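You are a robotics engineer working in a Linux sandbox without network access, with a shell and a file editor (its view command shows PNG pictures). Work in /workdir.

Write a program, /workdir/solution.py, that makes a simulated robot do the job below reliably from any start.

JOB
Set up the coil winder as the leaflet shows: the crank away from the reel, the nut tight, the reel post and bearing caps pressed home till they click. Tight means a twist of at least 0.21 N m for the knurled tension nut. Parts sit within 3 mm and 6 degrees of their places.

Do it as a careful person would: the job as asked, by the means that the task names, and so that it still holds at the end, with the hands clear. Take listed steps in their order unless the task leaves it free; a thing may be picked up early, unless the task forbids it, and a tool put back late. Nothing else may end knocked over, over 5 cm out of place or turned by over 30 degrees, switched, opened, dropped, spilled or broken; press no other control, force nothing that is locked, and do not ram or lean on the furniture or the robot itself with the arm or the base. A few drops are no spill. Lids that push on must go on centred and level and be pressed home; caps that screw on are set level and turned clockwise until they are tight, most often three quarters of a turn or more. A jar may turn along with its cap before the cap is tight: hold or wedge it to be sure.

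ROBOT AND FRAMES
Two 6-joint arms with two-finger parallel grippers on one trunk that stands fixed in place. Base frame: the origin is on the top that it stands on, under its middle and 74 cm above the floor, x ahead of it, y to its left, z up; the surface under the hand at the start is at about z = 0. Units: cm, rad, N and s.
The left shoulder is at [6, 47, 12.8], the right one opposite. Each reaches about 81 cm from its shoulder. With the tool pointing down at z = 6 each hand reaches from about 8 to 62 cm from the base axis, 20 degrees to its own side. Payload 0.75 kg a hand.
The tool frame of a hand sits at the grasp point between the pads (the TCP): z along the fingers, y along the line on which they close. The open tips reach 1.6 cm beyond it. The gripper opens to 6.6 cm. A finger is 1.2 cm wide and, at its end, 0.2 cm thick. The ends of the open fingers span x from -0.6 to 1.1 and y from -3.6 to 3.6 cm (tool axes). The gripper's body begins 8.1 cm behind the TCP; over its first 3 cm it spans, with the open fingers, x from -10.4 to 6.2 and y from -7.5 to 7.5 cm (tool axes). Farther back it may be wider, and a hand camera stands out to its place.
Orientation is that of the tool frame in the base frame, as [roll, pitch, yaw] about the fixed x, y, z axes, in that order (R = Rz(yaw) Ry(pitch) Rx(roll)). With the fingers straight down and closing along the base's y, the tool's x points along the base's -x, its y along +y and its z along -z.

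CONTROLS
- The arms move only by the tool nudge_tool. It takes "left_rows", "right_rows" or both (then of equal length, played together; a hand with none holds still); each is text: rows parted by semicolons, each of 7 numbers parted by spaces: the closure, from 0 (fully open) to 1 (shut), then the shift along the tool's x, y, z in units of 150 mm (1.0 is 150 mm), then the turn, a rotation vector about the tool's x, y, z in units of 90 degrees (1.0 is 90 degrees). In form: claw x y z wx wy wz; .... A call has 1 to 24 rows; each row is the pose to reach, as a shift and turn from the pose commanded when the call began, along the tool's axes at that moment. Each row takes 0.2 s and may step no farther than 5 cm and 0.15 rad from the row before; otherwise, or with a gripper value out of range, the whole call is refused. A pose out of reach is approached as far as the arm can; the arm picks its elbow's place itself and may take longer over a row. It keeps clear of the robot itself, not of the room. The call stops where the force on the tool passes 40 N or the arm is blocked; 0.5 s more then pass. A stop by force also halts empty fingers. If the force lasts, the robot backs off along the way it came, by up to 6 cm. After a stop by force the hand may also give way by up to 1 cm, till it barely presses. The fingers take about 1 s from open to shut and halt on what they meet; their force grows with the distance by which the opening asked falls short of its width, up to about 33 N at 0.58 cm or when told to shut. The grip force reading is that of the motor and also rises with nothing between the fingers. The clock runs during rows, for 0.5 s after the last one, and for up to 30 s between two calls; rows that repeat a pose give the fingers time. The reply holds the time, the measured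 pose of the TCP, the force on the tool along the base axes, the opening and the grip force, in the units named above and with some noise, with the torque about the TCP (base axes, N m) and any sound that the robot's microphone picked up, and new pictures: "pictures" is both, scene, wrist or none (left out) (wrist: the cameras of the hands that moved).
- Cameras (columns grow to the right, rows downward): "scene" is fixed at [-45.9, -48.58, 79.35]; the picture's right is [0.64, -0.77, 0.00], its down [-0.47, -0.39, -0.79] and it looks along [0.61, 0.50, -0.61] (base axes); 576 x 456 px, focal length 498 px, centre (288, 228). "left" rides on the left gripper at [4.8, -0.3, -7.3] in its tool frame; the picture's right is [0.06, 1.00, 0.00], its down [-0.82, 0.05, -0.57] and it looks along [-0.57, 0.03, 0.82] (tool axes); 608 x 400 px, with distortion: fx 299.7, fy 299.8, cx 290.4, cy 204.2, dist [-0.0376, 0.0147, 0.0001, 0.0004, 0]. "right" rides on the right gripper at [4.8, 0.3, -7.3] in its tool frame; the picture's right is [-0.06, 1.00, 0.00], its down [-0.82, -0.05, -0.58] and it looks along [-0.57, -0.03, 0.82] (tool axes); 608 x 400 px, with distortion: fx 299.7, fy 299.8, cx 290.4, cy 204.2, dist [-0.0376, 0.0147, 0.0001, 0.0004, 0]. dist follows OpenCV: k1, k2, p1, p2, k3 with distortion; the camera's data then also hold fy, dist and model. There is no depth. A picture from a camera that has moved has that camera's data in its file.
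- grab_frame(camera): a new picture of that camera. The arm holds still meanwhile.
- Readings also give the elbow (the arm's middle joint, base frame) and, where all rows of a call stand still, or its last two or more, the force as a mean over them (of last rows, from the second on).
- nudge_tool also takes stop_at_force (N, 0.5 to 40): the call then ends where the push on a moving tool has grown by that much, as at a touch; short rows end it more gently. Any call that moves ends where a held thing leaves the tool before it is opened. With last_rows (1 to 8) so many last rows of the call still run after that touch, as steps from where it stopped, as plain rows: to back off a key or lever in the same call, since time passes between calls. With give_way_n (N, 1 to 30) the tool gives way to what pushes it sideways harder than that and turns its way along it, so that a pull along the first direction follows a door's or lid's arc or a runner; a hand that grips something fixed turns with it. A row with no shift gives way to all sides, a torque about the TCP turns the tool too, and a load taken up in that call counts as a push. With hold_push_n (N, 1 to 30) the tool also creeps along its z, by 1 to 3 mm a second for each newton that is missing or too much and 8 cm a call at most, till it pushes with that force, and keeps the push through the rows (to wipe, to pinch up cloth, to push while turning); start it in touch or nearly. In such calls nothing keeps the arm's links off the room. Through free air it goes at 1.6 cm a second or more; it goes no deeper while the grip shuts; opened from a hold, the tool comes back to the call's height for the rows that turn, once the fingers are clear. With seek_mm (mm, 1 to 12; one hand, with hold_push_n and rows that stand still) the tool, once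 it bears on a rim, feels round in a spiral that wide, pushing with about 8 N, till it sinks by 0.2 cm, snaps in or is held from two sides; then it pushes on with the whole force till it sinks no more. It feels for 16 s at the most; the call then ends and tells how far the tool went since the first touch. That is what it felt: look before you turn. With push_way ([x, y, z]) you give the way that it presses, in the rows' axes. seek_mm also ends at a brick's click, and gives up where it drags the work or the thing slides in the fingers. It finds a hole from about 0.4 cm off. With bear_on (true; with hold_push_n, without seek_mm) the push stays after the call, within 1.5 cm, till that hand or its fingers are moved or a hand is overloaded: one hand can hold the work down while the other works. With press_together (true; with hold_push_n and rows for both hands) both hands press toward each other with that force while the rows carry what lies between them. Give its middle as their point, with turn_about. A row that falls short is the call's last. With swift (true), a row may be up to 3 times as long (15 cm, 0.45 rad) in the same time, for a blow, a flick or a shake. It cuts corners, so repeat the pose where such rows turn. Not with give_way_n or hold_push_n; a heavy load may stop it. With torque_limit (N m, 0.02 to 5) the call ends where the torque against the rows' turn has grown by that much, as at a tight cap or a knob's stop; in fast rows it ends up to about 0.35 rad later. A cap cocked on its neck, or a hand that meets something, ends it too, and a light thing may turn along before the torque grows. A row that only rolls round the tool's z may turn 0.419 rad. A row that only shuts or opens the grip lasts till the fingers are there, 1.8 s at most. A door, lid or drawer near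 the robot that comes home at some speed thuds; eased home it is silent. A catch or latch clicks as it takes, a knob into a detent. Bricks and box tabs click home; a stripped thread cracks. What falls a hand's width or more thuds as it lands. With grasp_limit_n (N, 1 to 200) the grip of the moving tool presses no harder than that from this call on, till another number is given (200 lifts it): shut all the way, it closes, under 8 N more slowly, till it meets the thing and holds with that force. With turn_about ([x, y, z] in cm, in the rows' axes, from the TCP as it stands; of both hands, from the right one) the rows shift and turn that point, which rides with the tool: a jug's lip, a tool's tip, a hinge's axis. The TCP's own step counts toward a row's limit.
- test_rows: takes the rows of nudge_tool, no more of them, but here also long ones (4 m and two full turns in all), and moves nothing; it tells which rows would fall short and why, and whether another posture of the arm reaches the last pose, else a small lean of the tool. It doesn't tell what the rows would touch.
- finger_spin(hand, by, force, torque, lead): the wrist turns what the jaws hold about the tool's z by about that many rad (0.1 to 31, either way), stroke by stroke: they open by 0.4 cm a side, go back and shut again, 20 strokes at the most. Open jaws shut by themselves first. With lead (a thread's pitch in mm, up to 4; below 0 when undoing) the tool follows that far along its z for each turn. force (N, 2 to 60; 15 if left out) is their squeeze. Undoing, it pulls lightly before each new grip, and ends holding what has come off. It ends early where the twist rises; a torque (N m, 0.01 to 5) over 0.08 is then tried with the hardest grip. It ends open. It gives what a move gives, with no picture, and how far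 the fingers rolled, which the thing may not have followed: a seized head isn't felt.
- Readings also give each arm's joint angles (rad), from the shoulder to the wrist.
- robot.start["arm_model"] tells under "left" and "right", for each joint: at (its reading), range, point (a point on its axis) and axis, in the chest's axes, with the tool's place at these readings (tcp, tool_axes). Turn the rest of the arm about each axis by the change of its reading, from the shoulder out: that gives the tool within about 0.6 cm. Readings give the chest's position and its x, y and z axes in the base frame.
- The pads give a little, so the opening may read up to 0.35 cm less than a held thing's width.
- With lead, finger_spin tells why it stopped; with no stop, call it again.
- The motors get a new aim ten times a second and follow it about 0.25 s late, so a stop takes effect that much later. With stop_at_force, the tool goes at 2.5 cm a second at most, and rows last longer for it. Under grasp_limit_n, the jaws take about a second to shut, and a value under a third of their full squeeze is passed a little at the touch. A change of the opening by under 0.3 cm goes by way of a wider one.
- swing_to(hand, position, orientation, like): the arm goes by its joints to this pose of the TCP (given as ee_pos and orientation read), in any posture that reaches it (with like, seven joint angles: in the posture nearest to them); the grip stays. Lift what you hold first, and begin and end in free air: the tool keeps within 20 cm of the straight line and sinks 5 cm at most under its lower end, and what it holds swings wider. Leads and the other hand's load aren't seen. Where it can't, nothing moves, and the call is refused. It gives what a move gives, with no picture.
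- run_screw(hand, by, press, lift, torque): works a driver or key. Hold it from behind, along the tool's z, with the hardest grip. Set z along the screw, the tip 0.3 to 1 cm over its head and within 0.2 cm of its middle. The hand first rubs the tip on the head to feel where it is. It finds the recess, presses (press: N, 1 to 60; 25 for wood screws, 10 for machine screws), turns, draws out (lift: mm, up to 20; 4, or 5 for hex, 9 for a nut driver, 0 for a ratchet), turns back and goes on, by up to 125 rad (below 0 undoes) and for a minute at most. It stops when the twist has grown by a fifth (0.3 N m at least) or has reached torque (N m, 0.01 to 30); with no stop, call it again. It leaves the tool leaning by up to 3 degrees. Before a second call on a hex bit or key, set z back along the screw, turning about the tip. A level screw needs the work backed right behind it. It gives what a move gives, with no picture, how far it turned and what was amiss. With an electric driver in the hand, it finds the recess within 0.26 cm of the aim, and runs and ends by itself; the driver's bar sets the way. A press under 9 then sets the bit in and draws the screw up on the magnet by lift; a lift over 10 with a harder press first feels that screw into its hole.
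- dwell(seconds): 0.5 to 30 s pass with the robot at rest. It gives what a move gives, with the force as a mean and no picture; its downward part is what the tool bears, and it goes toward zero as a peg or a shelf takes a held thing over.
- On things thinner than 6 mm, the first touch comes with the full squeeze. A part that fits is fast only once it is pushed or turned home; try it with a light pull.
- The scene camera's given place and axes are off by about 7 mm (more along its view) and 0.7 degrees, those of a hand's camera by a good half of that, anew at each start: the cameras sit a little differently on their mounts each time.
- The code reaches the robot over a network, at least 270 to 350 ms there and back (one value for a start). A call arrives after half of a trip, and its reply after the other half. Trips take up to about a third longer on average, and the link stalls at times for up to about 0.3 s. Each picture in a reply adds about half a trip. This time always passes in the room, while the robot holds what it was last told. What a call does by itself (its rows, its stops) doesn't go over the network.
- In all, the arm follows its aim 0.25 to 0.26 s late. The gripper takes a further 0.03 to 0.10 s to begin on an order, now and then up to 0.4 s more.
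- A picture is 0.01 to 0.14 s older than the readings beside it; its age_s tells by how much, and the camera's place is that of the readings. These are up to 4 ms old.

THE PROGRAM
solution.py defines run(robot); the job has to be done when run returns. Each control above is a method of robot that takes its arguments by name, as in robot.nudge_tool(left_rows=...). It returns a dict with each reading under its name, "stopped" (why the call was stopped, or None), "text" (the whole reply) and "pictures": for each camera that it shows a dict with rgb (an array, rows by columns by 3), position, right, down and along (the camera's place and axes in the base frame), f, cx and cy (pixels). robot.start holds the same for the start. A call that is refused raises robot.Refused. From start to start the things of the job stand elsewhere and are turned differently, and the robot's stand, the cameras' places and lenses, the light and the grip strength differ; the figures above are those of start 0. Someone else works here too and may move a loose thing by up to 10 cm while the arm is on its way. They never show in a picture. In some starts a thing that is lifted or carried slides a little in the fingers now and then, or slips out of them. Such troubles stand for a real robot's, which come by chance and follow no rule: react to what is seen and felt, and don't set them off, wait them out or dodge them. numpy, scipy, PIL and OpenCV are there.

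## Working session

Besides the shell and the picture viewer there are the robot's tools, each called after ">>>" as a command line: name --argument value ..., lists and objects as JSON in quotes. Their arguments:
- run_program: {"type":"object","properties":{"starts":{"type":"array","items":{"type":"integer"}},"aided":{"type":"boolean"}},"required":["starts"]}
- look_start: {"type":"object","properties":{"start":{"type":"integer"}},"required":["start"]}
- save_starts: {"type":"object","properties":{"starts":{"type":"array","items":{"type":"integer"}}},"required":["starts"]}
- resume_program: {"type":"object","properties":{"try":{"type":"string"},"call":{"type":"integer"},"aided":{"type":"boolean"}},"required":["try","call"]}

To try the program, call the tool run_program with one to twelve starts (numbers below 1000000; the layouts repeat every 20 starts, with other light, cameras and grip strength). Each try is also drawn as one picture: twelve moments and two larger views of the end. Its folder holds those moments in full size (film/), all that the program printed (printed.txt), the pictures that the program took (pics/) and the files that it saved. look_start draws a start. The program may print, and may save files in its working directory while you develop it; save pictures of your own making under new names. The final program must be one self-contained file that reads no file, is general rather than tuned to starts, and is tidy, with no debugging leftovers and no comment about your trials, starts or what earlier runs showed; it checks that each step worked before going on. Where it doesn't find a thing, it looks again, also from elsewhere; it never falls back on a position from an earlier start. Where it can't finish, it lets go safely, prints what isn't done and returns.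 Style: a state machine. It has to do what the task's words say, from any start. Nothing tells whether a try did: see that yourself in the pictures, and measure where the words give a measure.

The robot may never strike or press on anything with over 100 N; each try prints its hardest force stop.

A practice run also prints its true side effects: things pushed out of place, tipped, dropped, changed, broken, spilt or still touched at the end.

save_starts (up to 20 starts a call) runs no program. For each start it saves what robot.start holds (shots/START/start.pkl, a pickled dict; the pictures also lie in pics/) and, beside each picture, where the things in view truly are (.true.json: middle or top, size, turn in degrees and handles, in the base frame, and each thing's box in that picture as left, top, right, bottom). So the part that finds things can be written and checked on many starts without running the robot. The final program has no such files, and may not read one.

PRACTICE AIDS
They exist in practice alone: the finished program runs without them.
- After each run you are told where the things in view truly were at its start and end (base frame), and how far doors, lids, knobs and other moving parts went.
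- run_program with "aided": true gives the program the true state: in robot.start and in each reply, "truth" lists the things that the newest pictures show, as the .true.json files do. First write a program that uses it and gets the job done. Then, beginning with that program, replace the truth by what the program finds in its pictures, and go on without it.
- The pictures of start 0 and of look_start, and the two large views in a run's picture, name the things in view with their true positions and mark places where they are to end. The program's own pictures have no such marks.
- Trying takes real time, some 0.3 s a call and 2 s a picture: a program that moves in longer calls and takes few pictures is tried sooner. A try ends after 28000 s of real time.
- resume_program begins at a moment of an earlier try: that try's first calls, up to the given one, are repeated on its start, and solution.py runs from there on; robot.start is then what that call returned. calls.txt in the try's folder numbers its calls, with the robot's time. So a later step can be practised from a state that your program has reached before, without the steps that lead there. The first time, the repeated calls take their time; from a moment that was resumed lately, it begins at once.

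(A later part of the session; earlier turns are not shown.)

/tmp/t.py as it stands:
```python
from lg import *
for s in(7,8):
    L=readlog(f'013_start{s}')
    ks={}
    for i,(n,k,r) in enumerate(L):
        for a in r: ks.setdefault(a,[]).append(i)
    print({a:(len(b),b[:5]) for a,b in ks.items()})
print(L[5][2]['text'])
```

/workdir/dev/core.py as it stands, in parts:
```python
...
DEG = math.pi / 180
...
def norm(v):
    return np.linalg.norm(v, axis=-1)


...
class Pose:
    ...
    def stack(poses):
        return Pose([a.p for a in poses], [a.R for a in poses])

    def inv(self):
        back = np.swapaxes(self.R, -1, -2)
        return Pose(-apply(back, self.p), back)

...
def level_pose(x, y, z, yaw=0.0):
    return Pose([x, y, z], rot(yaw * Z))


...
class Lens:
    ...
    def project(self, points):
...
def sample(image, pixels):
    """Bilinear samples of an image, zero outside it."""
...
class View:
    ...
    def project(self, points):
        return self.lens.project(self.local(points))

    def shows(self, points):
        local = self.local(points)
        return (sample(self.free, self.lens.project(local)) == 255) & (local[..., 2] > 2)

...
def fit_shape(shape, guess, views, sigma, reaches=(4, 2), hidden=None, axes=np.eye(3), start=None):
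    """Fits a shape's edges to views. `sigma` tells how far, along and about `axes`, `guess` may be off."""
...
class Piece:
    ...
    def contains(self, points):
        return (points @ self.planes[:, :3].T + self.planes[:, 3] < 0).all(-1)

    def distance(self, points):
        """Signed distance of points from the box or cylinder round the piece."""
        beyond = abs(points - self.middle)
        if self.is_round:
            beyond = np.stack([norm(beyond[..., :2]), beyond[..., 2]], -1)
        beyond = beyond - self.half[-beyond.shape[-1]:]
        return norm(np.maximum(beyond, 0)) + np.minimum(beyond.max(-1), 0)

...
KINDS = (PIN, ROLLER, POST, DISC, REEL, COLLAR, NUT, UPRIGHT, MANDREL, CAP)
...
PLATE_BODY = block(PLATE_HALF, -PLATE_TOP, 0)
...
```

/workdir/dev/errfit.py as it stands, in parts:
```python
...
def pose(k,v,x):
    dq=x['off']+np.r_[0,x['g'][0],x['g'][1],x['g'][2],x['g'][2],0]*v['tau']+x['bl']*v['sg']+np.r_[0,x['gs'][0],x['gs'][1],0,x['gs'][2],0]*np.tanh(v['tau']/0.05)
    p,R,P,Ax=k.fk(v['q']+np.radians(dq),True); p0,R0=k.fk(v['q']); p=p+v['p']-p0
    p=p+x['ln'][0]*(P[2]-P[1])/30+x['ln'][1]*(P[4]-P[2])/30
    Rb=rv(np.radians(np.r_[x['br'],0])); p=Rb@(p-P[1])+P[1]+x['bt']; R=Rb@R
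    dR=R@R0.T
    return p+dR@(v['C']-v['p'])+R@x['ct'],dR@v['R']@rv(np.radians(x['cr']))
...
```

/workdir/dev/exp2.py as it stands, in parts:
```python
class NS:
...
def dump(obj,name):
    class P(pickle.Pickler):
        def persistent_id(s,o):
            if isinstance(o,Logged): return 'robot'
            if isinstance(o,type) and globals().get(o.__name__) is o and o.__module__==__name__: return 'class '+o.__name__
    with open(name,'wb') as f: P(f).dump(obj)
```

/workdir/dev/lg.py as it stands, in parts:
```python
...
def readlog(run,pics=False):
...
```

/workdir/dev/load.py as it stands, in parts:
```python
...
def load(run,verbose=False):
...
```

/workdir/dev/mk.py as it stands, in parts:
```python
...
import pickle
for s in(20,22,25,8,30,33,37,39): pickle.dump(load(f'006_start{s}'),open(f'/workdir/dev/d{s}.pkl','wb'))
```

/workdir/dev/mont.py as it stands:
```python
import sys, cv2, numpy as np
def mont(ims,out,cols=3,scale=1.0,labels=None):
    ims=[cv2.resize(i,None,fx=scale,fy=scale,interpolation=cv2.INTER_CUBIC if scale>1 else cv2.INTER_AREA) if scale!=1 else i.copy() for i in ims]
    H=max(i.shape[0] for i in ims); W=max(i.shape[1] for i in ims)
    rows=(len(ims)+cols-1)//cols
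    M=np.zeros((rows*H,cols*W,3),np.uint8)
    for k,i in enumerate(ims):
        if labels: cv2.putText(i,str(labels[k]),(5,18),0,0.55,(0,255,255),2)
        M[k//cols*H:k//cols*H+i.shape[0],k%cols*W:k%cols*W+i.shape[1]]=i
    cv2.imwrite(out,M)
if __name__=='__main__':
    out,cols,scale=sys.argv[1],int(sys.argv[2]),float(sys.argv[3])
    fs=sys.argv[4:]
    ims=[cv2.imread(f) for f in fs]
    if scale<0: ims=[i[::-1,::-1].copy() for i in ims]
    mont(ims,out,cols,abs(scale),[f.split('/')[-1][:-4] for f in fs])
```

```bash
cd /workdir; echo $PYTHONPATH; cat > /workdir/py <<'E'
#!/bin/bash
PYTHONPATH=$PYTHONPATH:/workdir/dev exec python3 "$@"
E
chmod +x py; ./py /tmp/t.py; cat runs/013_start8/printed.txt | head -20
```

```text
{'stopped': (337, [0, 1, 2, 3, 4]), 'text': (337, [0, 1, 2, 3, 4]), 't': (337, [0, 1, 2, 3, 4]), 'left_ee_pos': (337, [0, 1, 2, 3, 4]), 'left_orientation': (337, [0, 1, 2, 3, 4]), 'left_force': (337, [0, 1, 2, 3, 4]), 'left_moment': (337, [0, 1, 2, 3, 4]), 'left_width': (337, [0, 1, 2, 3, 4]), 'left_grasp_force': (337, [0, 1, 2, 3, 4]), 'left_joint angles': (337, [0, 1, 2, 3, 4]), 'left_elbow': (337, [0, 1, 2, 3, 4]), 'right_ee_pos': (337, [0, 1, 2, 3, 4]), 'right_orientation': (337, [0, 1, 2, 3, 4]), 'right_force': (337, [0, 1, 2, 3, 4]), 'right_moment': (337, [0, 1, 2, 3, 4]), 'right_width': (337, [0, 1, 2, 3, 4]), 'right_grasp_force': (337, [0, 1, 2, 3, 4]), 'right_joint angles': (337, [0, 1, 2, 3, 4]), 'right_elbow': (337, [0, 1, 2, 3, 4]), 'chest position': (337, [0, 1, 2, 3, 4]), 'chest axes': (337, [0, 1, 2, 3, 4]), 'truth': (337, [0, 1, 2, 3, 4]), 'pictures': (337, [0, 1, 2, 3, 4]), 'arm_model': (1, [0]), "right joints allow a turn about the tool's z of": (122, [3, 4, 5, 6, 7]), 'left_mean force': (113, [4, 5, 6, 7, 8]), 'right_mean force':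 (113, [4, 5, 6, 7, 8]), "left joints allow a turn about the tool's z of": (212, [13, 14, 15, 16, 17]), 'the left tool went since the first touch': (2, [65, 137]), 'stopped in row 3 (left hand)': (1, [65]), 'heard': (3, [191, 297, 320]), 'stops so far': (3, [334, 335, 336]), 'stopped in row 1 (left hand)': (1, [334])}
{'stopped': (341, [0, 1, 2, 3, 4]), 'text': (341, [0, 1, 2, 3, 4]), 't': (340, [0, 1, 2, 3, 4]), 'left_ee_pos': (340, [0, 1, 2, 3, 4]), 'left_orientation': (340, [0, 1, 2, 3, 4]), 'left_force': (340, [0, 1, 2, 3, 4]), 'left_moment': (340, [0, 1, 2, 3, 4]), 'left_width': (340, [0, 1, 2, 3, 4]), 'left_grasp_force': (340, [0, 1, 2, 3, 4]), 'left_joint angles': (340, [0, 1, 2, 3, 4]), 'left_elbow': (340, [0, 1, 2, 3, 4]), 'right_ee_pos': (340, [0, 1, 2, 3, 4]), 'right_orientation': (340, [0, 1, 2, 3, 4]), 'right_force': (340, [0, 1, 2, 3, 4]), 'right_moment': (340, [0, 1, 2, 3, 4]), 'right_width': (340, [0, 1, 2, 3, 4]), 'right_grasp_force': (340, [0, 1, 2, 3, 4]), 'right_joint angles': (340, [0, 1, 2, 3, 4]), 'right_elbow': (340, [0, 1, 2, 3, 4]), 'chest position': (340, [0, 1, 2, 3, 4]), 'chest axes': (340, [0, 1, 2, 3, 4]), 'truth': (341, [0, 1, 2, 3, 4]), 'pictures': (341, [0, 1, 2, 3, 4]), 'arm_model': (1, [0]), "right joints allow a turn about the tool's z of": (99, [3, 4, 5, 6, 7]), 'left_mean force': (112, [4, 5, 6, 7, 8]), 'right_mean force': (112, [4, 5, 6, 7, 8]), "left joints allow a turn about the tool's z of": (237, [13, 14, 15, 16, 17]), 'heard': (3, [138, 292, 317]), 'stops so far': (19, [321, 322, 323, 324, 325]), 'stopped in row 2 (right hand)': (1, [321]), 'fingers rolled': (1, [339]), 'strokes': (1, [339]), 'taken': (1, [340])}
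t: 13.9
left_ee_pos: [30.06, 46.93, 23.98]
left_orientation: [-3.14, -0.003, 3.142]
left_force: [4.5, 0.1, 2.7]
left_mean force: [4.55, -0.63, 2.55]
left_moment: [0.02, 0.12, 0.01]
left_width: 6.62
left_grasp_force: 0.0
left_joint angles: [0.002, -0.387, 0.0, 1.922, 0.002, 1.611, 0.0]
left_elbow: [0.01, 46.77, 42.9]
right_ee_pos: [23.93, -9.74, 17.82]
right_orientation: [-2.936, -0.258, -0.667]
right_force: [3.1, 11.5, 2.0]
right_mean force: [3.62, 11.84, 2.06]
right_moment: [-0.23, 0.18, -0.1]
right_width: 6.59
right_grasp_force: 0.1
right_joint angles: [1.271, 0.113, 0.0, 1.632, -0.325, 1.304, -1.161]
right_elbow: [8.86, -38.44, 41.77]
right joints allow a turn about the tool's z of: [4.189, -1.92]
chest position: [0.0, 0.01, 12.81]
chest axes: [[1.0, 0.0, 0.0], [0.0, 1.0, 0.0], [0.0, 0.0, 1.0]]
Traceback (most recent call last):
  File "solution.py", line 1053, in run
    a.read(robot.finger_spin(hand=a.name,by=31 if i else 6.28,force=15,torque=0.26,lead=1.25)); rep('spin'); note([l for l in a.reply['text'].split('\n') if not l.startswith(('left_','right_','chest'))]); a.read(robot.grab_frame(camera=a.name)); note(tr(a,part))
                                                                                                                                                                                                             ~~~~~~^^^^^^^^^^^^^^^^^^^^^^^^^^^^^^^^^
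  File "solution.py", line 665, in read
    angles = np.array(reply[self.name + "_joint angles"])[self.model.joints]
                      ~~~~~^^^^^^^^^^^^^^^^^^^^^^^^^^^^^
KeyError: 'left_joint angles'
```

```bash
cd /workdir; cat > /tmp/t.py <<'E'
from lg import *
for s in(7,8):
    L=readlog(f'013_start{s}')
    for i,(n,k,r) in enumerate(L):
        if 'heard' in r: print(s,i,repr(r['heard']))
E
./py /tmp/t.py; grep -E "^(18[6-9]|19[0-3]|29[5-9]|31[89]|32[01]) " runs/013_start7/notes.txt | cut -c1-150; echo;  grep -E "^(13[4-9]|14[01]|29[0-4]) " runs/013_start8/notes.txt | cut -c1-150
```

```text
7 191 'snap'
7 297 'snap'
7 320 'snap'
8 138 'snap'
8 292 'snap'
8 317 'snap'
186 361s   3 [ 0.81 -1.58 30.95 -0.17 -0.01 -0.22] [-0.3, 0.2, 1.5] 5.46 []
187 363s   1.50 [ 0.78 -1.45 17.36 -0.11  0.01 -0.17] [-0.4, 1.5, 1.4] 5.46 []
188 364s   0.70 [ 1.04 -1.6   9.27 -0.1  -0.   -0.14] [1.1, 1.5, 0.9] 5.46 []
189 365s   0 [ 1.04 -0.98  1.7   0.    0.04 -0.11] [0.9, 0.2, 1.9] 5.46 []
190 366s   -0.40 [ 1.3  -1.44  0.77 -0.1  -0.01 -0.11] [-1.2, 1.3, 6.0] 5.46 []
191 367s   relax [ 1.   -0.59  0.13  0.11  0.09  0.  ] [2.0, -2.9, -5.6] 5.43 []
192 369s   open [ 0.66 -0.92  0.41 -0.05  0.14 -0.  ] [0.6, -3.0, -4.9] 6.61 []
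193 371s placed 0.92 [ 0.42  0.13 -0.19  0.09  0.33 -0.23] [28.35  8.72  5.6 ] ([28.8, 8.6, 5.6], 43.0, 0)
193 371s == blue collar left 2.09 3.20 4.80 lean 0.00 t 0.85
295 528s   0 [ 0.35  0.71  0.81  0.06 -0.02  0.02] [-0.4, 0.7, 4.1] 4.72 []
296 529s   -0.40 [ 0.02  0.29 -0.89  0.06  0.09  0.02] [1.2, 3.4, 4.0] 4.72 []
297 530s   -0.90 [-0.38  1.9  -5.1   0.46  0.02  0.04] [2.0, 7.9, 12.9] 4.72 []
298 532s   -1.40 [-0.36  2.47 -5.21  0.97 -0.05  0.05] [1.7, 7.1, 14.5] 4.72 []
299 533s   -2 [-0.23  2.9  -5.31  1.36 -0.18  0.05] [0.7, 4.0, 19.8] 4.72 []
318 561s   0 [-0.14 -0.62  0.64  0.1  -0.11  0.07] [-0.1, 1.5, 5.3] 4.73 []
319 562s   -0.40 [-0.26  0.16 -3.56  0.1  -0.11  0.08] [0.0, 1.4, 4.3] 4.73 []
320 564s   -0.90 [-0.47  1.26 -5.07  0.39 -0.12  0.08] [0.8, 3.7, 11.5] 4.73 []
321 564s   -1.40 [-0.52  2.56 -5.17  0.95 -0.32 -0.02] [-0.9, 1.7, 19.9] 4.73 []

134 257s   1.90 [-0.3   1.17 17.63  0.25  0.25 -0.01] [-2.3, 6.0, -0.7] 1.10 []
135 258s   1.65 [ 0.96 -0.3  17.1   0.02 -0.03 -0.05] [3.8, -5.9, 1.9] 1.10 []
136 259s   enter [ 0.49 -0.63  9.2  -0.04 -0.02  0.06] [0.4, -1.1, 3.9] 1.10 []
137 260s   0 [ 0.84 -0.4   0.27  0.17 -0.04  0.17] [0.9, -0.3, 3.6] 1.10 []
138 262s   -0.40 [ 0.68 -0.37 -1.93  0.05 -0.06  0.19] [4.8, -6.8, 7.2] 1.10 []
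139 263s   -0.90 [ 0.73 -0.78 -1.92 -0.44 -0.23  0.34] [1.9, -2.1, 16.6] 1.10 []
140 264s   -1.40 [ 1.06 -1.17 -2.33 -0.61 -0.4   0.24] [-2.5, 4.0, 21.9] 1.11 []
141 265s   -2 [ 2.12 -2.74 -5.24 -0.99 -0.65  0.29] [-2.5, 4.3, 22.8] 1.14 []
290 519s   enter [ 0.68 -1.82  2.88  0.2   0.16  0.01] [0.8, 0.6, 3.5] 4.70 []
291 520s   0 [ 1.29 -1.45 -0.99 -0.2   0.11  0.02] [-3.5, -12.7, -1.7] 4.70 []
292 522s   -0.40 [ 0.6   0.61 -4.81  0.25 -0.13  0.11] [0.4, 2.6, 0.1] 4.70 []
293 523s   -0.90 [ 0.75  0.94 -5.11  0.36 -0.24  0.1 ] [-0.5, -1.7, 9.7] 4.70 []
294 524s   -1.40 [ 0.88  1.66 -5.33  0.71 -0.31  0.09] [2.6, 5.8, 17.1] 4.70 []
```

```bash
cd /workdir
cat > solution.py <<'E'
import numpy as np
def run(robot):
    def rep(tag,r,pic=False):
        t=''
        if pic:
            g=robot.grab_frame(camera='left'); t=[{k:v for k,v in x.items() if k not in('box','size','name')} for x in g['truth'] if 'nut' in x['name']]
        print(tag,r['t'],r['left_ee_pos'],r['left_orientation'],r['left_force'],r['left_moment'],r['left_width'],[l for l in r['text'].split('\n') if not l.startswith(('left','right','chest','t:','stops so'))],t)
    c=1
    rep('s',robot.start,True)
    for i in range(6):
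        r=robot.nudge_tool(left_rows=f'{c} 0 0 {0.25/15} 0 0 0'); rep('d',r)
    rep('d',r,True)
    for i in range(3):
        r=robot.finger_spin(hand='left',by=3.0,force=15,torque=0.26,lead=1.25); rep('spin',r,True)
E
```

```text
(no output)
```

>>> resume_program --try "013_start8" --call 338 --aided true

```text
start 8: the program ran to its end; ended at 702 s after 14 calls; force stops 1, the hardest at 41 N; side effects: none; picture: runs/014_start8/film.png
truly, at the start (base frame, cm): winder upright middle [22.5, 25.4, 3.9], turned 41.0 degrees; winder upright middle [47.6, 23.2, 3.9], turned -90.0 degrees; crank mandrel middle [33.1, -29.1, 3.0], turned -90.0 degrees; cork brake disc middle [41.7, 27.7, 0.4], turned 179.0 degrees; copper wire reel middle [6.8, 18.6, 2.0], turned 171.0 degrees; blue collar middle [17.7, 35.8, 0.6], turned -166.0 degrees; guide pin middle [14.7, 29.8, 2.3], turned -57.0 degrees; guide roller middle [8.6, -7.6, 1.0], turned 46.0 degrees; guide pin middle [14.5, 14.7, 2.3], turned -168.0 degrees; guide roller middle [34.3, -47.3, 1.0], turned -43.0 degrees; bearing cap middle [38.3, -7.4, 0.9], turned -146.0 degrees; bearing cap middle [46.2, -30.0, 0.9], turned 118.0 degrees; reel post middle [36.7, 36.0, 4.7], turned -145.0 degrees; knurled tension nut middle [23.7, 34.6, 0.7], turned 99.0 degrees; adjustable spanner middle [54.5, -44.0, 0.8], turned -98.0 degrees; copper elbow middle [52.5, -60.0, 1.3], turned -50.0 degrees
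truly, at the end (base frame, cm): winder upright middle [23.6, -1.0, 4.7], turned 90.0 degrees; winder upright middle [23.6, -12.4, 4.7], turned -90.0 degrees; crank mandrel middle [23.6, -8.3, 7.7], turned -90.0 degrees; copper wire reel middle [28.8, 8.6, 5.6], turned -160.0 degrees; blue collar middle [28.8, 8.6, 8.2], turned 159.0 degrees; guide pin middle [31.4, 1.6, 3.1], turned -72.0 degrees; guide roller middle [31.4, 1.6, 3.4], turned -11.0 degrees; guide pin middle [31.4, -5.4, 3.1], turned 34.0 degrees; guide roller middle [31.4, -5.4, 3.4], turned 20.0 degrees; bearing cap middle [23.6, -1.0, 8.7], turned 90.0 degrees; bearing cap middle [23.6, -12.4, 8.7], turned -90.0 degrees; reel post middle [28.8, 8.6, 5.6], turned -180.0 degrees; knurled tension nut middle [28.8, 8.6, 10.1], turned -59.0 degrees; leaflet middle [53.4, -2.0, 13.3], turned -90.0 degrees; adjustable spanner middle [54.5, -44.0, 0.8], turned -98.0 degrees; copper elbow middle [52.5, -60.0, 1.3], turned -50.0 degrees
s 599.2 [29.28, 8.74, 11.79] [3.103, -0.052, 2.099] [1.0, -1.6, 4.4] [0.22, 0.18, 0.0] 2.81 [] [{'centre': [28.8, 8.8, 11.0], 'yaw': 80.0, 'tilt': 2, 'foot_top_z': [10.3, 11.8]}]
d 600.8 [29.29, 8.73, 11.74] [3.103, -0.052, 2.099] [1.2, -2.2, 8.2] [0.18, 0.15, 0.0] 2.81 [] 
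d 602.2 [29.32, 8.64, 11.63] [3.103, -0.042, 2.098] [3.0, -5.8, 9.0] [0.16, 0.06, 0.02] 2.81 [] 
d 603.3 [29.28, 8.59, 11.33] [3.103, -0.042, 2.096] [2.3, -5.4, 5.3] [0.16, 0.1, -0.01] 2.79 [] 
d 604.4 [29.31, 8.56, 11.0] [3.103, -0.038, 2.096] [3.7, -6.3, 6.3] [0.11, -0.06, 0.04] 2.82 [] 
d 605.4 [29.31, 8.56, 10.99] [3.103, -0.038, 2.096] [5.6, -9.1, 11.0] [0.24, 0.17, 0.03] 2.81 [] 
d 606.5 [29.31, 8.56, 10.99] [3.103, -0.037, 2.095] [4.6, -9.2, 13.5] [0.27, 0.14, 0.01] 2.81 [] 
d 606.5 [29.31, 8.56, 10.99] [3.103, -0.037, 2.095] [4.6, -9.2, 13.5] [0.27, 0.14, 0.01] 2.81 [] [{'centre': [28.8, 8.6, 10.2], 'yaw': 81.0, 'tilt': 0, 'foot_top_z': [9.5, 11.0]}]
spin 637.9 [29.01, 8.87, 11.15] [-3.082, 0.031, -0.494] [-0.2, -0.1, -0.3] [-0.05, -0.09, 0.05] 2.98 ['fingers rolled: 2.897', 'strokes: 5', 'stopped: the arm has no room for the strokes'] [{'centre': [28.8, 8.6, 10.2], 'yaw': -82.0, 'tilt': 0, 'foot_top_z': [9.5, 10.9]}]
spin 677.1 [29.03, 8.55, 11.32] [-3.101, -0.042, 0.698] [2.1, -4.2, 3.3] [0.17, 0.09, -0.02] 6.61 ['fingers rolled: 3.002', 'strokes: 3'] [{'centre': [28.8, 8.6, 10.1], 'yaw': 111.0, 'tilt': 0, 'foot_top_z': [9.4, 10.8]}]
spin 701.2 [29.29, 8.72, 11.25] [-3.076, 0.011, -0.188] [-4.0, 7.2, -1.4] [-0.17, -0.16, 0.0] 6.61 ['fingers rolled: 3.002', 'strokes: 2'] [{'centre': [28.8, 8.6, 10.1], 'yaw': -59.0, 'tilt': 0, 'foot_top_z': [9.4, 10.8]}]
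```

```bash
cd /workdir; cat > solution.py <<'E'
import numpy as np
def run(robot):
    def rep(tag,r,pic=False):
        t=''
        if pic:
            g=robot.grab_frame(camera='left'); t=[[v for k,v in x.items() if k in('centre','yaw','tilt')] for x in g['truth'] if 'nut' in x['name']]
        print(tag,r['t'],r['left_ee_pos'],r['left_joint angles'][6],r['left_force'],r['left_moment'][2],r['left_width'],[l[:130] for l in r['text'].split('\n') if not l.startswith(('left','right','chest','t:','stops so'))],t)
        return r
    def turn(c,a,step=0.4,lead=0,**k):
        n=int(abs(a)/step)+1
        return robot.nudge_tool(left_rows=';'.join(f'{c} 0 0 {lead*a/6.283*(i+1)/n/15} 0 0 {a*(i+1)/n/1.5708}' for i in range(n)),turn_about=[0.25,0,0],**k)
    r=robot.nudge_tool(left_rows=';'.join(f'1 0 0 {0.2*(i+1)/15} 0 0 0' for i in range(6))); rep('d',r)
    r=robot.nudge_tool(left_rows=f'1 0 0 {-0.3/15} 0 0 0'); rep('d',r,True)
    for i in range(10):
        q6=r['left_joint angles'][6]
        r=rep('turn',turn(1,2.8-q6,step=0.3,torque_limit=0.15),True)
        if r['stopped']: break
        robot.nudge_tool(left_rows='0.35 0 0 0 0 0 0')
        turn(0.35,-5.6); robot.nudge_tool(left_rows=f'0.35 0 0 {0.11/15} 0 0 0')
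        r=robot.nudge_tool(left_rows='1 0 0 0 0 0 0',grasp_limit_n=12)
    robot.nudge_tool(left_rows='0.35 0 0 0 0 0 0')
    turn(0.35,-2.0-r['left_joint angles'][6])
    r=rep('regrip',robot.nudge_tool(left_rows='1 0 0 0 0 0 0',grasp_limit_n=200),True)
    for i in range(16):
        rep('t',turn(1,0.03 if i<8 else 0.08),True)
E
```

```text
(no output)
```

>>> resume_program --try "013_start8" --call 338 --aided true

```text
start 8: the program ran to its end; ended at 716 s after 99 calls; force stops 0; side effects: cw collar is still touched; picture: runs/015_start8/film.png
truly, at the start (base frame, cm): winder upright middle [22.5, 25.4, 3.9], turned 41.0 degrees; winder upright middle [47.6, 23.2, 3.9], turned -90.0 degrees; crank mandrel middle [33.1, -29.1, 3.0], turned -90.0 degrees; cork brake disc middle [41.7, 27.7, 0.4], turned 179.0 degrees; copper wire reel middle [6.8, 18.6, 2.0], turned 171.0 degrees; blue collar middle [17.7, 35.8, 0.6], turned -166.0 degrees; guide pin middle [14.7, 29.8, 2.3], turned -57.0 degrees; guide roller middle [8.6, -7.6, 1.0], turned 46.0 degrees; guide pin middle [14.5, 14.7, 2.3], turned -168.0 degrees; guide roller middle [34.3, -47.3, 1.0], turned -43.0 degrees; bearing cap middle [38.3, -7.4, 0.9], turned -146.0 degrees; bearing cap middle [46.2, -30.0, 0.9], turned 118.0 degrees; reel post middle [36.7, 36.0, 4.7], turned -145.0 degrees; knurled tension nut middle [23.7, 34.6, 0.7], turned 99.0 degrees; adjustable spanner middle [54.5, -44.0, 0.8], turned -98.0 degrees; copper elbow middle [52.5, -60.0, 1.3], turned -50.0 degrees
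truly, at the end (base frame, cm): winder upright middle [23.6, -1.0, 4.7], turned 90.0 degrees; winder upright middle [23.6, -12.4, 4.7], turned -90.0 degrees; crank mandrel middle [23.6, -8.3, 7.7], turned -90.0 degrees; copper wire reel middle [28.8, 8.6, 5.6], turned -163.0 degrees; blue collar middle [28.8, 8.6, 8.3], turned 104.0 degrees; guide pin middle [31.4, 1.6, 3.1], turned -72.0 degrees; guide roller middle [31.4, 1.6, 3.4], turned -11.0 degrees; guide pin middle [31.4, -5.4, 3.1], turned 34.0 degrees; guide roller middle [31.4, -5.4, 3.4], turned 20.0 degrees; bearing cap middle [23.6, -1.0, 8.7], turned 90.0 degrees; bearing cap middle [23.6, -12.4, 8.7], turned -90.0 degrees; reel post middle [28.8, 8.6, 5.6], turned -180.0 degrees; knurled tension nut middle [28.8, 8.6, 10.2], turned -79.0 degrees; leaflet middle [53.4, -2.0, 13.3], turned -90.0 degrees; adjustable spanner middle [54.5, -44.0, 0.8], turned -98.0 degrees; copper elbow middle [52.5, -60.0, 1.3], turned -50.0 degrees
1, 2.8] 0.01 3.1 [] [[[28.8, 8.6, 10.2], -77.0, 0]]
turn 624.1 [28.96, 9.34, 10.0] 3.054 [1.8, -3.5, 0.0] -0.06 2.98 [] [[[28.8, 8.6, 10.2], -77.0, 0]]
turn 631.5 [28.99, 9.36, 10.06] 3.056 [1.5, -3.5, 0.2] -0.03 3.0 [] [[[28.8, 8.6, 10.2], -77.0, 0]]
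turn 639.0 [29.0, 9.36, 10.07] 3.058 [-0.2, -1.7, 0.4] -0.05 3.02 [] [[[28.8, 8.6, 10.2], -77.0, 0]]
turn 647.0 [29.04, 9.38, 10.05] 3.06 [-1.6, -0.5, 0.4] -0.01 3.02 [] [[[28.8, 8.6, 10.2], -77.0, 0]]
turn 654.5 [29.01, 9.35, 9.84] 3.06 [1.7, -6.5, 2.4] -0.01 2.97 [] [[[28.8, 8.6, 10.2], -77.0, 0]]
turn 662.0 [29.01, 9.38, 9.69] 3.06 [-2.0, -4.2, 1.5] 0.0 3.0 [] [[[28.8, 8.6, 10.2], -77.0, 0]]
turn 669.2 [29.0, 9.38, 9.65] 3.056 [-1.4, -3.6, 3.6] -0.07 2.99 [] [[[28.8, 8.6, 10.2], -77.0, 0]]
turn 676.7 [28.99, 9.44, 9.61] 3.053 [-3.9, -1.6, 1.8] -0.08 3.01 [] [[[28.8, 8.6, 10.2], -77.0, 0]]
regrip 687.5 [28.99, 9.41, 9.57] 3.056 [-3.3, -4.3, 4.5] -0.06 2.97 [] [[[28.8, 8.6, 10.2], -77.0, 0]]
t 689.2 [29.0, 9.42, 9.57] 3.032 [-7.9, 2.3, -0.4] 0.09 2.97 [] [[[28.8, 8.6, 10.2], -77.0, 0]]
t 690.8 [29.02, 9.42, 9.57] 3.005 [-2.6, -5.8, 3.0] 0.07 2.97 [] [[[28.8, 8.6, 10.2], -77.0, 0]]
t 692.5 [29.04, 9.43, 9.57] 2.976 [-3.1, -2.9, 2.8] 0.08 2.97 [] [[[28.8, 8.6, 10.2], -77.0, 0]]
t 694.2 [29.05, 9.42, 9.58] 2.95 [-3.9, -2.3, 2.0] 0.05 2.97 [] [[[28.8, 8.6, 10.2], -77.0, 0]]
t 695.8 [29.08, 9.43, 9.58] 2.916 [-4.7, -2.5, 2.6] 0.08 2.97 [] [[[28.8, 8.6, 10.2], -77.0, 0]]
t 697.7 [29.09, 9.45, 9.58] 2.88 [-2.4, -3.2, 3.4] 0.01 2.97 [] [[[28.8, 8.6, 10.2], -77.0, 0]]
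t 699.5 [29.1, 9.47, 9.58] 2.857 [-5.9, -0.2, -0.2] 0.06 2.97 [] [[[28.8, 8.6, 10.2], -77.0, 0]]
t 701.1 [29.12, 9.48, 9.59] 2.822 [-3.8, -0.9, 0.2] 0.05 2.97 [] [[[28.8, 8.6, 10.2], -77.0, 0]]
t 702.8 [29.18, 9.48, 9.57] 2.742 [-4.1, -2.0, 2.0] -0.03 2.97 [] [[[28.8, 8.6, 10.2], -77.0, 0]]
t 704.7 [29.21, 9.49, 9.58] 2.663 [-3.9, -3.3, 3.0] 0.02 2.97 [] [[[28.8, 8.6, 10.2], -78.0, 0]]
t 706.4 [29.23, 9.5, 9.59] 2.585 [-4.1, -1.8, 3.8] 0.02 2.97 [] [[[28.8, 8.6, 10.2], -79.0, 0]]
t 708.1 [29.27, 9.51, 9.6] 2.501 [-3.4, -3.0, 2.0] 0.0 2.97 [] [[[28.8, 8.6, 10.2], -79.0, 0]]
t 709.7 [29.33, 9.52, 9.62] 2.424 [-3.8, -1.2, 2.3] 0.02 2.97 [] [[[28.8, 8.6, 10.2], -79.0, 0]]
t 711.4 [29.39, 9.51, 9.61] 2.346 [-3.7, -0.7, 1.9] 0.02 2.97 [] [[[28.8, 8.6, 10.2], -79.0, 0]]
t 713.4 [29.44, 9.5, 9.63] 2.257 [-4.3, -1.5, 2.1] 0.06 2.97 [] [[[28.8, 8.6, 10.2], -79.0, 0]]
t 715.1 [29.47, 9.49, 9.63] 2.183 [-0.6, -5.9, 3.5] 0.03 2.97 [] [[[28.8, 8.6, 10.2], -79.0, 0]]
```

```bash
cd /workdir; sed -i "s/turn(1,2.8-q6,/turn(1,2.8+q6,/; s/turn(0.35,-2.0-r/turn(0.35,-2.0+r/" solution.py
```

```text
(no output)
```

>>> resume_program --try "013_start8" --call 338 --aided true

```text
start 8: the program ran to its end; ended at 651 s after 47 calls; force stops 0; side effects: cw nut is still touched; picture: runs/016_start8/film.png
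truly, at the start (base frame, cm): winder upright middle [22.5, 25.4, 3.9], turned 41.0 degrees; winder upright middle [47.6, 23.2, 3.9], turned -90.0 degrees; crank mandrel middle [33.1, -29.1, 3.0], turned -90.0 degrees; cork brake disc middle [41.7, 27.7, 0.4], turned 179.0 degrees; copper wire reel middle [6.8, 18.6, 2.0], turned 171.0 degrees; blue collar middle [17.7, 35.8, 0.6], turned -166.0 degrees; guide pin middle [14.7, 29.8, 2.3], turned -57.0 degrees; guide roller middle [8.6, -7.6, 1.0], turned 46.0 degrees; guide pin middle [14.5, 14.7, 2.3], turned -168.0 degrees; guide roller middle [34.3, -47.3, 1.0], turned -43.0 degrees; bearing cap middle [38.3, -7.4, 0.9], turned -146.0 degrees; bearing cap middle [46.2, -30.0, 0.9], turned 118.0 degrees; reel post middle [36.7, 36.0, 4.7], turned -145.0 degrees; knurled tension nut middle [23.7, 34.6, 0.7], turned 99.0 degrees; adjustable spanner middle [54.5, -44.0, 0.8], turned -98.0 degrees; copper elbow middle [52.5, -60.0, 1.3], turned -50.0 degrees
truly, at the end (base frame, cm): winder upright middle [23.6, -1.0, 4.7], turned 90.0 degrees; winder upright middle [23.6, -12.4, 4.7], turned -90.0 degrees; crank mandrel middle [23.6, -8.3, 7.7], turned -90.0 degrees; copper wire reel middle [28.8, 8.6, 5.6], turned -160.0 degrees; blue collar middle [28.8, 8.6, 8.2], turned 148.0 degrees; guide pin middle [31.4, 1.6, 3.1], turned -72.0 degrees; guide roller middle [31.4, 1.6, 3.4], turned -11.0 degrees; guide pin middle [31.4, -5.4, 3.1], turned 34.0 degrees; guide roller middle [31.4, -5.4, 3.4], turned 20.0 degrees; bearing cap middle [23.6, -1.0, 8.7], turned 90.0 degrees; bearing cap middle [23.6, -12.4, 8.7], turned -90.0 degrees; reel post middle [28.8, 8.6, 5.6], turned -180.0 degrees; knurled tension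 nut middle [28.8, 8.6, 10.2], turned -112.0 degrees; leaflet middle [53.4, -2.0, 13.3], turned -90.0 degrees; adjustable spanner middle [54.5, -44.0, 0.8], turned -98.0 degrees; copper elbow middle [52.5, -60.0, 1.3], turned -50.0 degrees
d 601.2 [29.32, 8.54, 10.96] 0.002 [1.6, -3.6, 9.2] 0.01 2.78 [] 
d 602.3 [29.31, 8.54, 10.96] 0.002 [4.0, -8.6, 7.3] -0.03 2.78 [] [[[28.8, 8.6, 10.2], 81.0, 0]]
turn 607.1 [28.95, 8.96, 10.89] -2.78 [6.3, -12.1, 6.6] 0.08 2.77 [] [[[28.8, 8.6, 10.2], -77.0, 0]]
turn 618.2 [31.01, 9.88, 10.25] 1.463 [3.0, -2.5, -1.3] 0.06 2.09 ['stopped in row 6 (left hand): the torque grew by the amount asked; the commanded pose is now the measured one'] [[[28.8, 8.6, 10.2], -67.0, 0]]
regrip 623.0 [31.27, 10.74, 10.05] 1.995 [2.3, 1.5, 1.5] -0.02 0.0 [] [[[28.8, 8.6, 10.2], -118.0, 0]]
t 624.8 [31.37, 10.64, 10.07] 1.972 [3.0, 0.8, 2.1] -0.02 0.0 [] [[[28.8, 8.6, 10.2], -122.0, 0]]
t 626.4 [31.38, 10.61, 10.08] 1.948 [4.4, 0.0, -0.2] -0.01 0.0 [] [[[28.8, 8.6, 10.2], -122.0, 0]]
t 628.2 [31.37, 10.58, 10.07] 1.92 [3.5, 0.6, -1.5] -0.03 0.0 [] [[[28.8, 8.6, 10.2], -122.0, 0]]
t 629.9 [31.35, 10.55, 10.08] 1.887 [-0.6, 6.7, -3.4] 0.01 0.0 [] [[[28.8, 8.6, 10.2], -122.0, 0]]
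t 631.6 [31.36, 10.49, 10.12] 1.854 [-0.9, 6.7, -4.0] -0.05 0.0 [] [[[28.8, 8.6, 10.2], -122.0, 0]]
t 633.3 [31.34, 10.48, 10.14] 1.827 [-3.1, 7.8, -3.3] 0.01 0.0 [] [[[28.8, 8.6, 10.2], -122.0, 0]]
t 635.0 [31.3, 10.47, 10.16] 1.794 [-4.5, 9.1, -3.6] -0.03 0.0 [] [[[28.8, 8.6, 10.2], -122.0, 0]]
t 636.8 [31.3, 10.44, 10.18] 1.768 [-0.7, 4.9, -2.6] -0.04 0.0 [] [[[28.8, 8.6, 10.2], -121.0, 0]]
t 638.5 [31.32, 10.38, 10.2] 1.688 [2.6, 0.0, -0.8] 0.03 0.0 [] [[[28.8, 8.6, 10.2], -121.0, 0]]
t 640.2 [31.35, 10.38, 10.21] 1.613 [2.0, 3.1, -1.3] 0.07 0.0 [] [[[28.8, 8.6, 10.2], -121.0, 0]]
t 641.8 [31.37, 10.4, 10.23] 1.531 [1.0, 1.3, -1.4] 0.02 0.0 [] [[[28.8, 8.6, 10.2], -121.0, 0]]
t 643.4 [31.42, 10.37, 10.24] 1.454 [0.9, 2.0, -1.3] 0.04 0.0 [] [[[28.8, 8.6, 10.2], -121.0, 0]]
t 645.2 [31.47, 10.37, 10.28] 1.37 [-3.8, 10.5, -2.9] 0.05 0.0 [] [[[28.8, 8.6, 10.2], -121.0, 0]]
t 647.0 [31.51, 10.35, 10.31] 1.293 [-4.1, 10.0, -3.7] 0.04 0.0 [] [[[28.8, 8.6, 10.2], -119.0, 0]]
t 648.6 [31.53, 10.35, 10.34] 1.216 [-2.2, 7.4, -1.4] 0.07 0.0 [] [[[28.8, 8.6, 10.2], -116.0, 0]]
t 650.4 [31.58, 10.35, 10.34] 1.136 [-0.8, 5.4, -1.9] 0.08 0.0 [] [[[28.8, 8.6, 10.2], -112.0, 0]]
```

```bash
cd /workdir
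cat dev/mont.py; cat > /tmp/t.py <<'E'
from load import *
d=pickle.load(open('dev/d22.pkl','rb'))
print(len(d.V),[ (v.arm.name[0],v.i) for v in d.V])
print(d.T[0])
W=[v for v in d.V if v.arm.name=='left'][9:21]
im=[v.image[::-1,::-1,::-1] for v in W]
cv2.imwrite('v/a.jpg',np.vstack([np.hstack(im[i:i+3]) for i in range(0,12,3)]))
E
./py /tmp/t.py
```

```text
import sys, cv2, numpy as np
def mont(ims,out,cols=3,scale=1.0,labels=None):
    ims=[cv2.resize(i,None,fx=scale,fy=scale,interpolation=cv2.INTER_CUBIC if scale>1 else cv2.INTER_AREA) if scale!=1 else i.copy() for i in ims]
    H=max(i.shape[0] for i in ims); W=max(i.shape[1] for i in ims)
    rows=(len(ims)+cols-1)//cols
    M=np.zeros((rows*H,cols*W,3),np.uint8)
    for k,i in enumerate(ims):
        if labels: cv2.putText(i,str(labels[k]),(5,18),0,0.55,(0,255,255),2)
        M[k//cols*H:k//cols*H+i.shape[0],k%cols*W:k%cols*W+i.shape[1]]=i
    cv2.imwrite(out,M)
if __name__=='__main__':
    out,cols,scale=sys.argv[1],int(sys.argv[2]),float(sys.argv[3])
    fs=sys.argv[4:]
    ims=[cv2.imread(f) for f in fs]
    if scale<0: ims=[i[::-1,::-1].copy() for i in ims]
    mont(ims,out,cols,abs(scale),[f.split('/')[-1][:-4] for f in fs])
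58 [('r', 4), ('r', 5), ('r', 6), ('r', 7), ('r', 8), ('r', 9), ('r', 10), ('r', 11), ('r', 12), ('r', 13), ('r', 14), ('r', 15), ('r', 16), ('r', 17), ('r', 18), ('r', 19), ('r', 20), ('r', 21), ('r', 22), ('r', 23), ('r', 24), ('r', 25), ('r', 26), ('r', 27), ('r', 28), ('r', 29), ('l', 32), ('l', 33), ('l', 34), ('l', 35), ('l', 36), ('l', 37), ('l', 38), ('l', 39), ('l', 40), ('l', 41), ('l', 42), ('l', 43), ('l', 44), ('l', 45), ('l', 46), ('l', 47), ('l', 48), ('l', 49), ('l', 50), ('l', 51), ('l', 52), ('l', 53), ('l', 54), ('l', 55), ('l', 56), ('l', 57), ('l', 58), ('l', 59), ('l', 60), ('l', 61), ('l', 62), ('l', 63)]
{'name': 'winder upright', 'centre': [43.9, 38.4, 0.8], 'size': [1.6, 4.0, 7.8], 'yaw': -34.0, 'tilt': 90, 'foot_top_z': [0.0, 1.6]}
```

View /workdir/v/a.jpg

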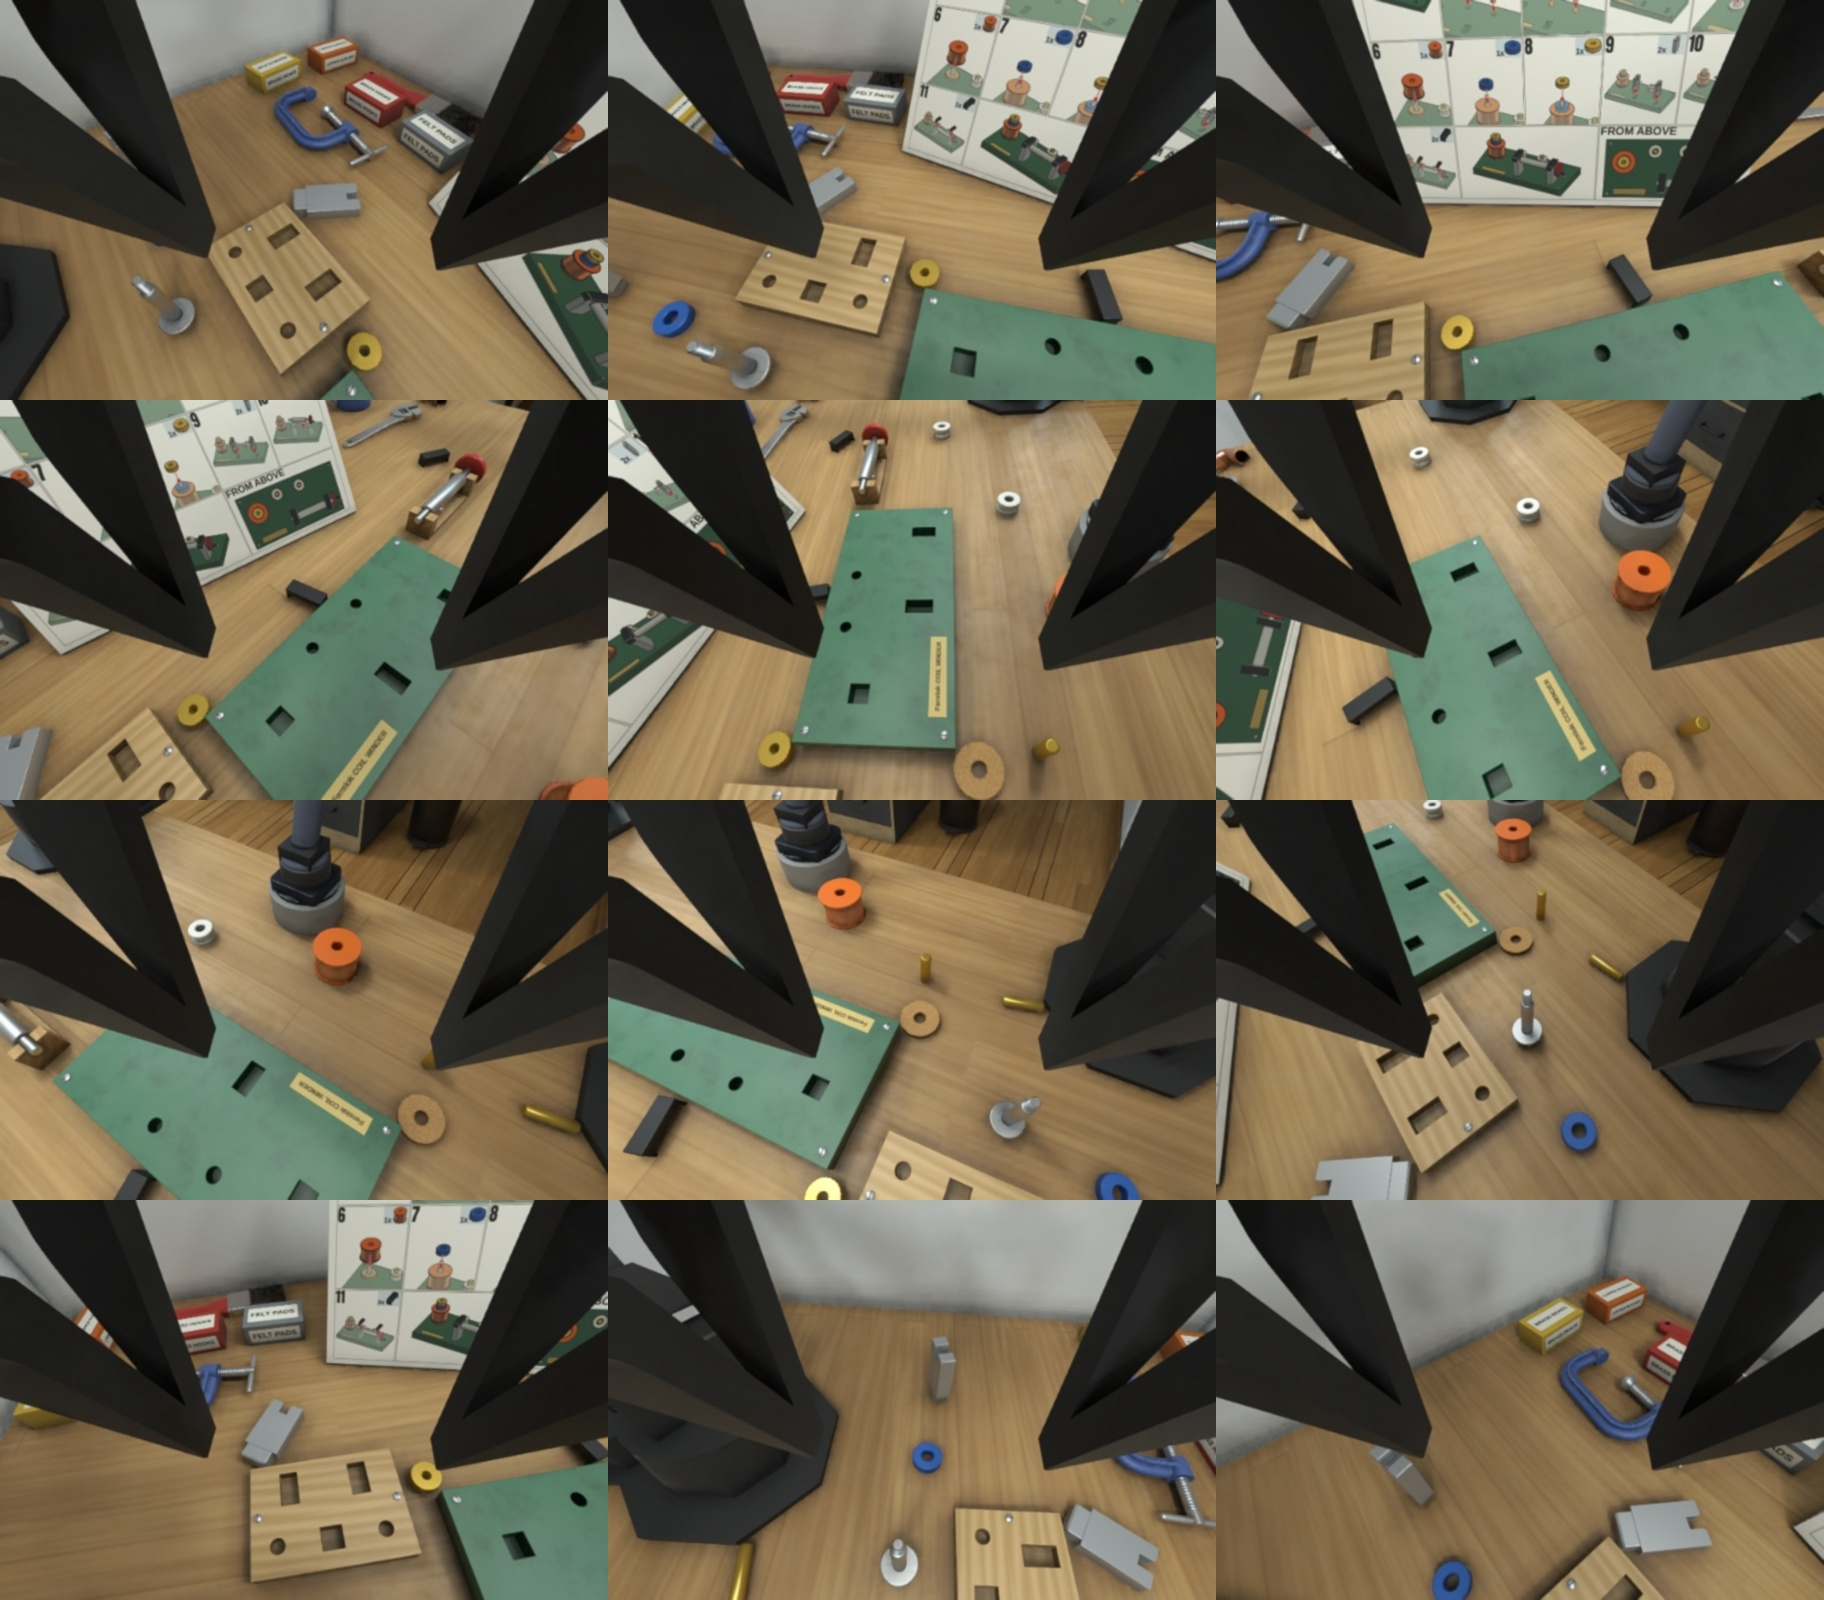

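```bash
cd /workdir; cat > dev/colstat.py <<'E'
from load import *
import matplotlib; matplotlib.use('Agg'); import matplotlib.pyplot as plt
K={k.name:k for k in KINDS}
def feat(c):
    l=np.log(c.astype(float)+8); return np.stack([l[...,0]-l[...,1],l[...,1]-l[...,2],l[...,1]],-1)
C={}
rng=np.random.default_rng(0)
for s in(20,22,25,8,30,33,37,39):
    d=pickle.load(open(f'dev/d{s}.pkl','rb'))
    for h in('left','right'):
        W=[v for v in d.V if v.arm.name==h]
        g=np.c_[rng.uniform(5,42,3000),rng.uniform(-50,50,3000),np.zeros(3000)]
        g=g[~PLATE_BODY.contains(d.plate.pose.inv()(g+Z))]
        w=np.vstack([sample(v.image,v.project(g))[v.shows(g)] for v in W]); ref=np.median(feat(w),0)
        pl=d.plate.pose(np.c_[rng.uniform(-4,7,300),rng.uniform(-14,14,300),np.zeros(300)]); pc=np.vstack([sample(v.image,v.project(pl))[v.shows(pl)] for v in W])
        print(s,h,np.median(w,0),ref,'plate',np.median(feat(pc),0)-ref)
        C.setdefault('wood',[]).append((feat(w)-ref)[rng.choice(len(w),300)])
        for t in d.T:
            if t['name'] not in K or t['tilt']>5 or 'mandrel' in t['name']: continue
            k=K[t['name']]; P=level_pose(*t['centre'][:2],0,(t['yaw']+90)*DEG); m=P(k.solid.middle)
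            for v in W:
                if v.shows(m[None])[0] and norm(v.pose.p-m)<45:
                    f=fit_shape(k.solid,P,[v],[.6,.6,.05,.001,.001,.02],(10,6,3,2))
                    if f.support<.6: continue
                    pts=f.pose(k.solid.middle+rng.uniform(-1,1,(200,3))*k.solid.bounds.half); pts=pts[np.min([p.distance(f.pose.inv()(pts)) for p in k.solid.pieces],0)<-.25]; pts=pts[v.shows(pts)][:25]
                    C.setdefault(k.name,[]).append(feat(sample(v.image,v.project(pts)))-ref)
C={k:np.vstack(c) for k,c in C.items()}; pickle.dump(C,open('/tmp/C.pkl','wb'))
fig,ax=plt.subplots(1,2,figsize=(18,9))
for k,c in C.items():
    c=c[rng.choice(len(c),1200)]; ax[0].scatter(c[:,0],c[:,1],s=3,label=k); ax[1].scatter(c[:,2],c[:,1],s=3)
ax[0].legend(markerscale=4); ax[0].grid(); ax[1].grid(); plt.tight_layout(); plt.savefig('v/a.png',dpi=85)
E
./py dev/colstat.py
```

```text
Traceback (most recent call last):
  File "/workdir/dev/colstat.py", line 2, in <module>
    import matplotlib; matplotlib.use('Agg'); import matplotlib.pyplot as plt
    ^^^^^^^^^^^^^^^^^
ModuleNotFoundError: No module named 'matplotlib'
```

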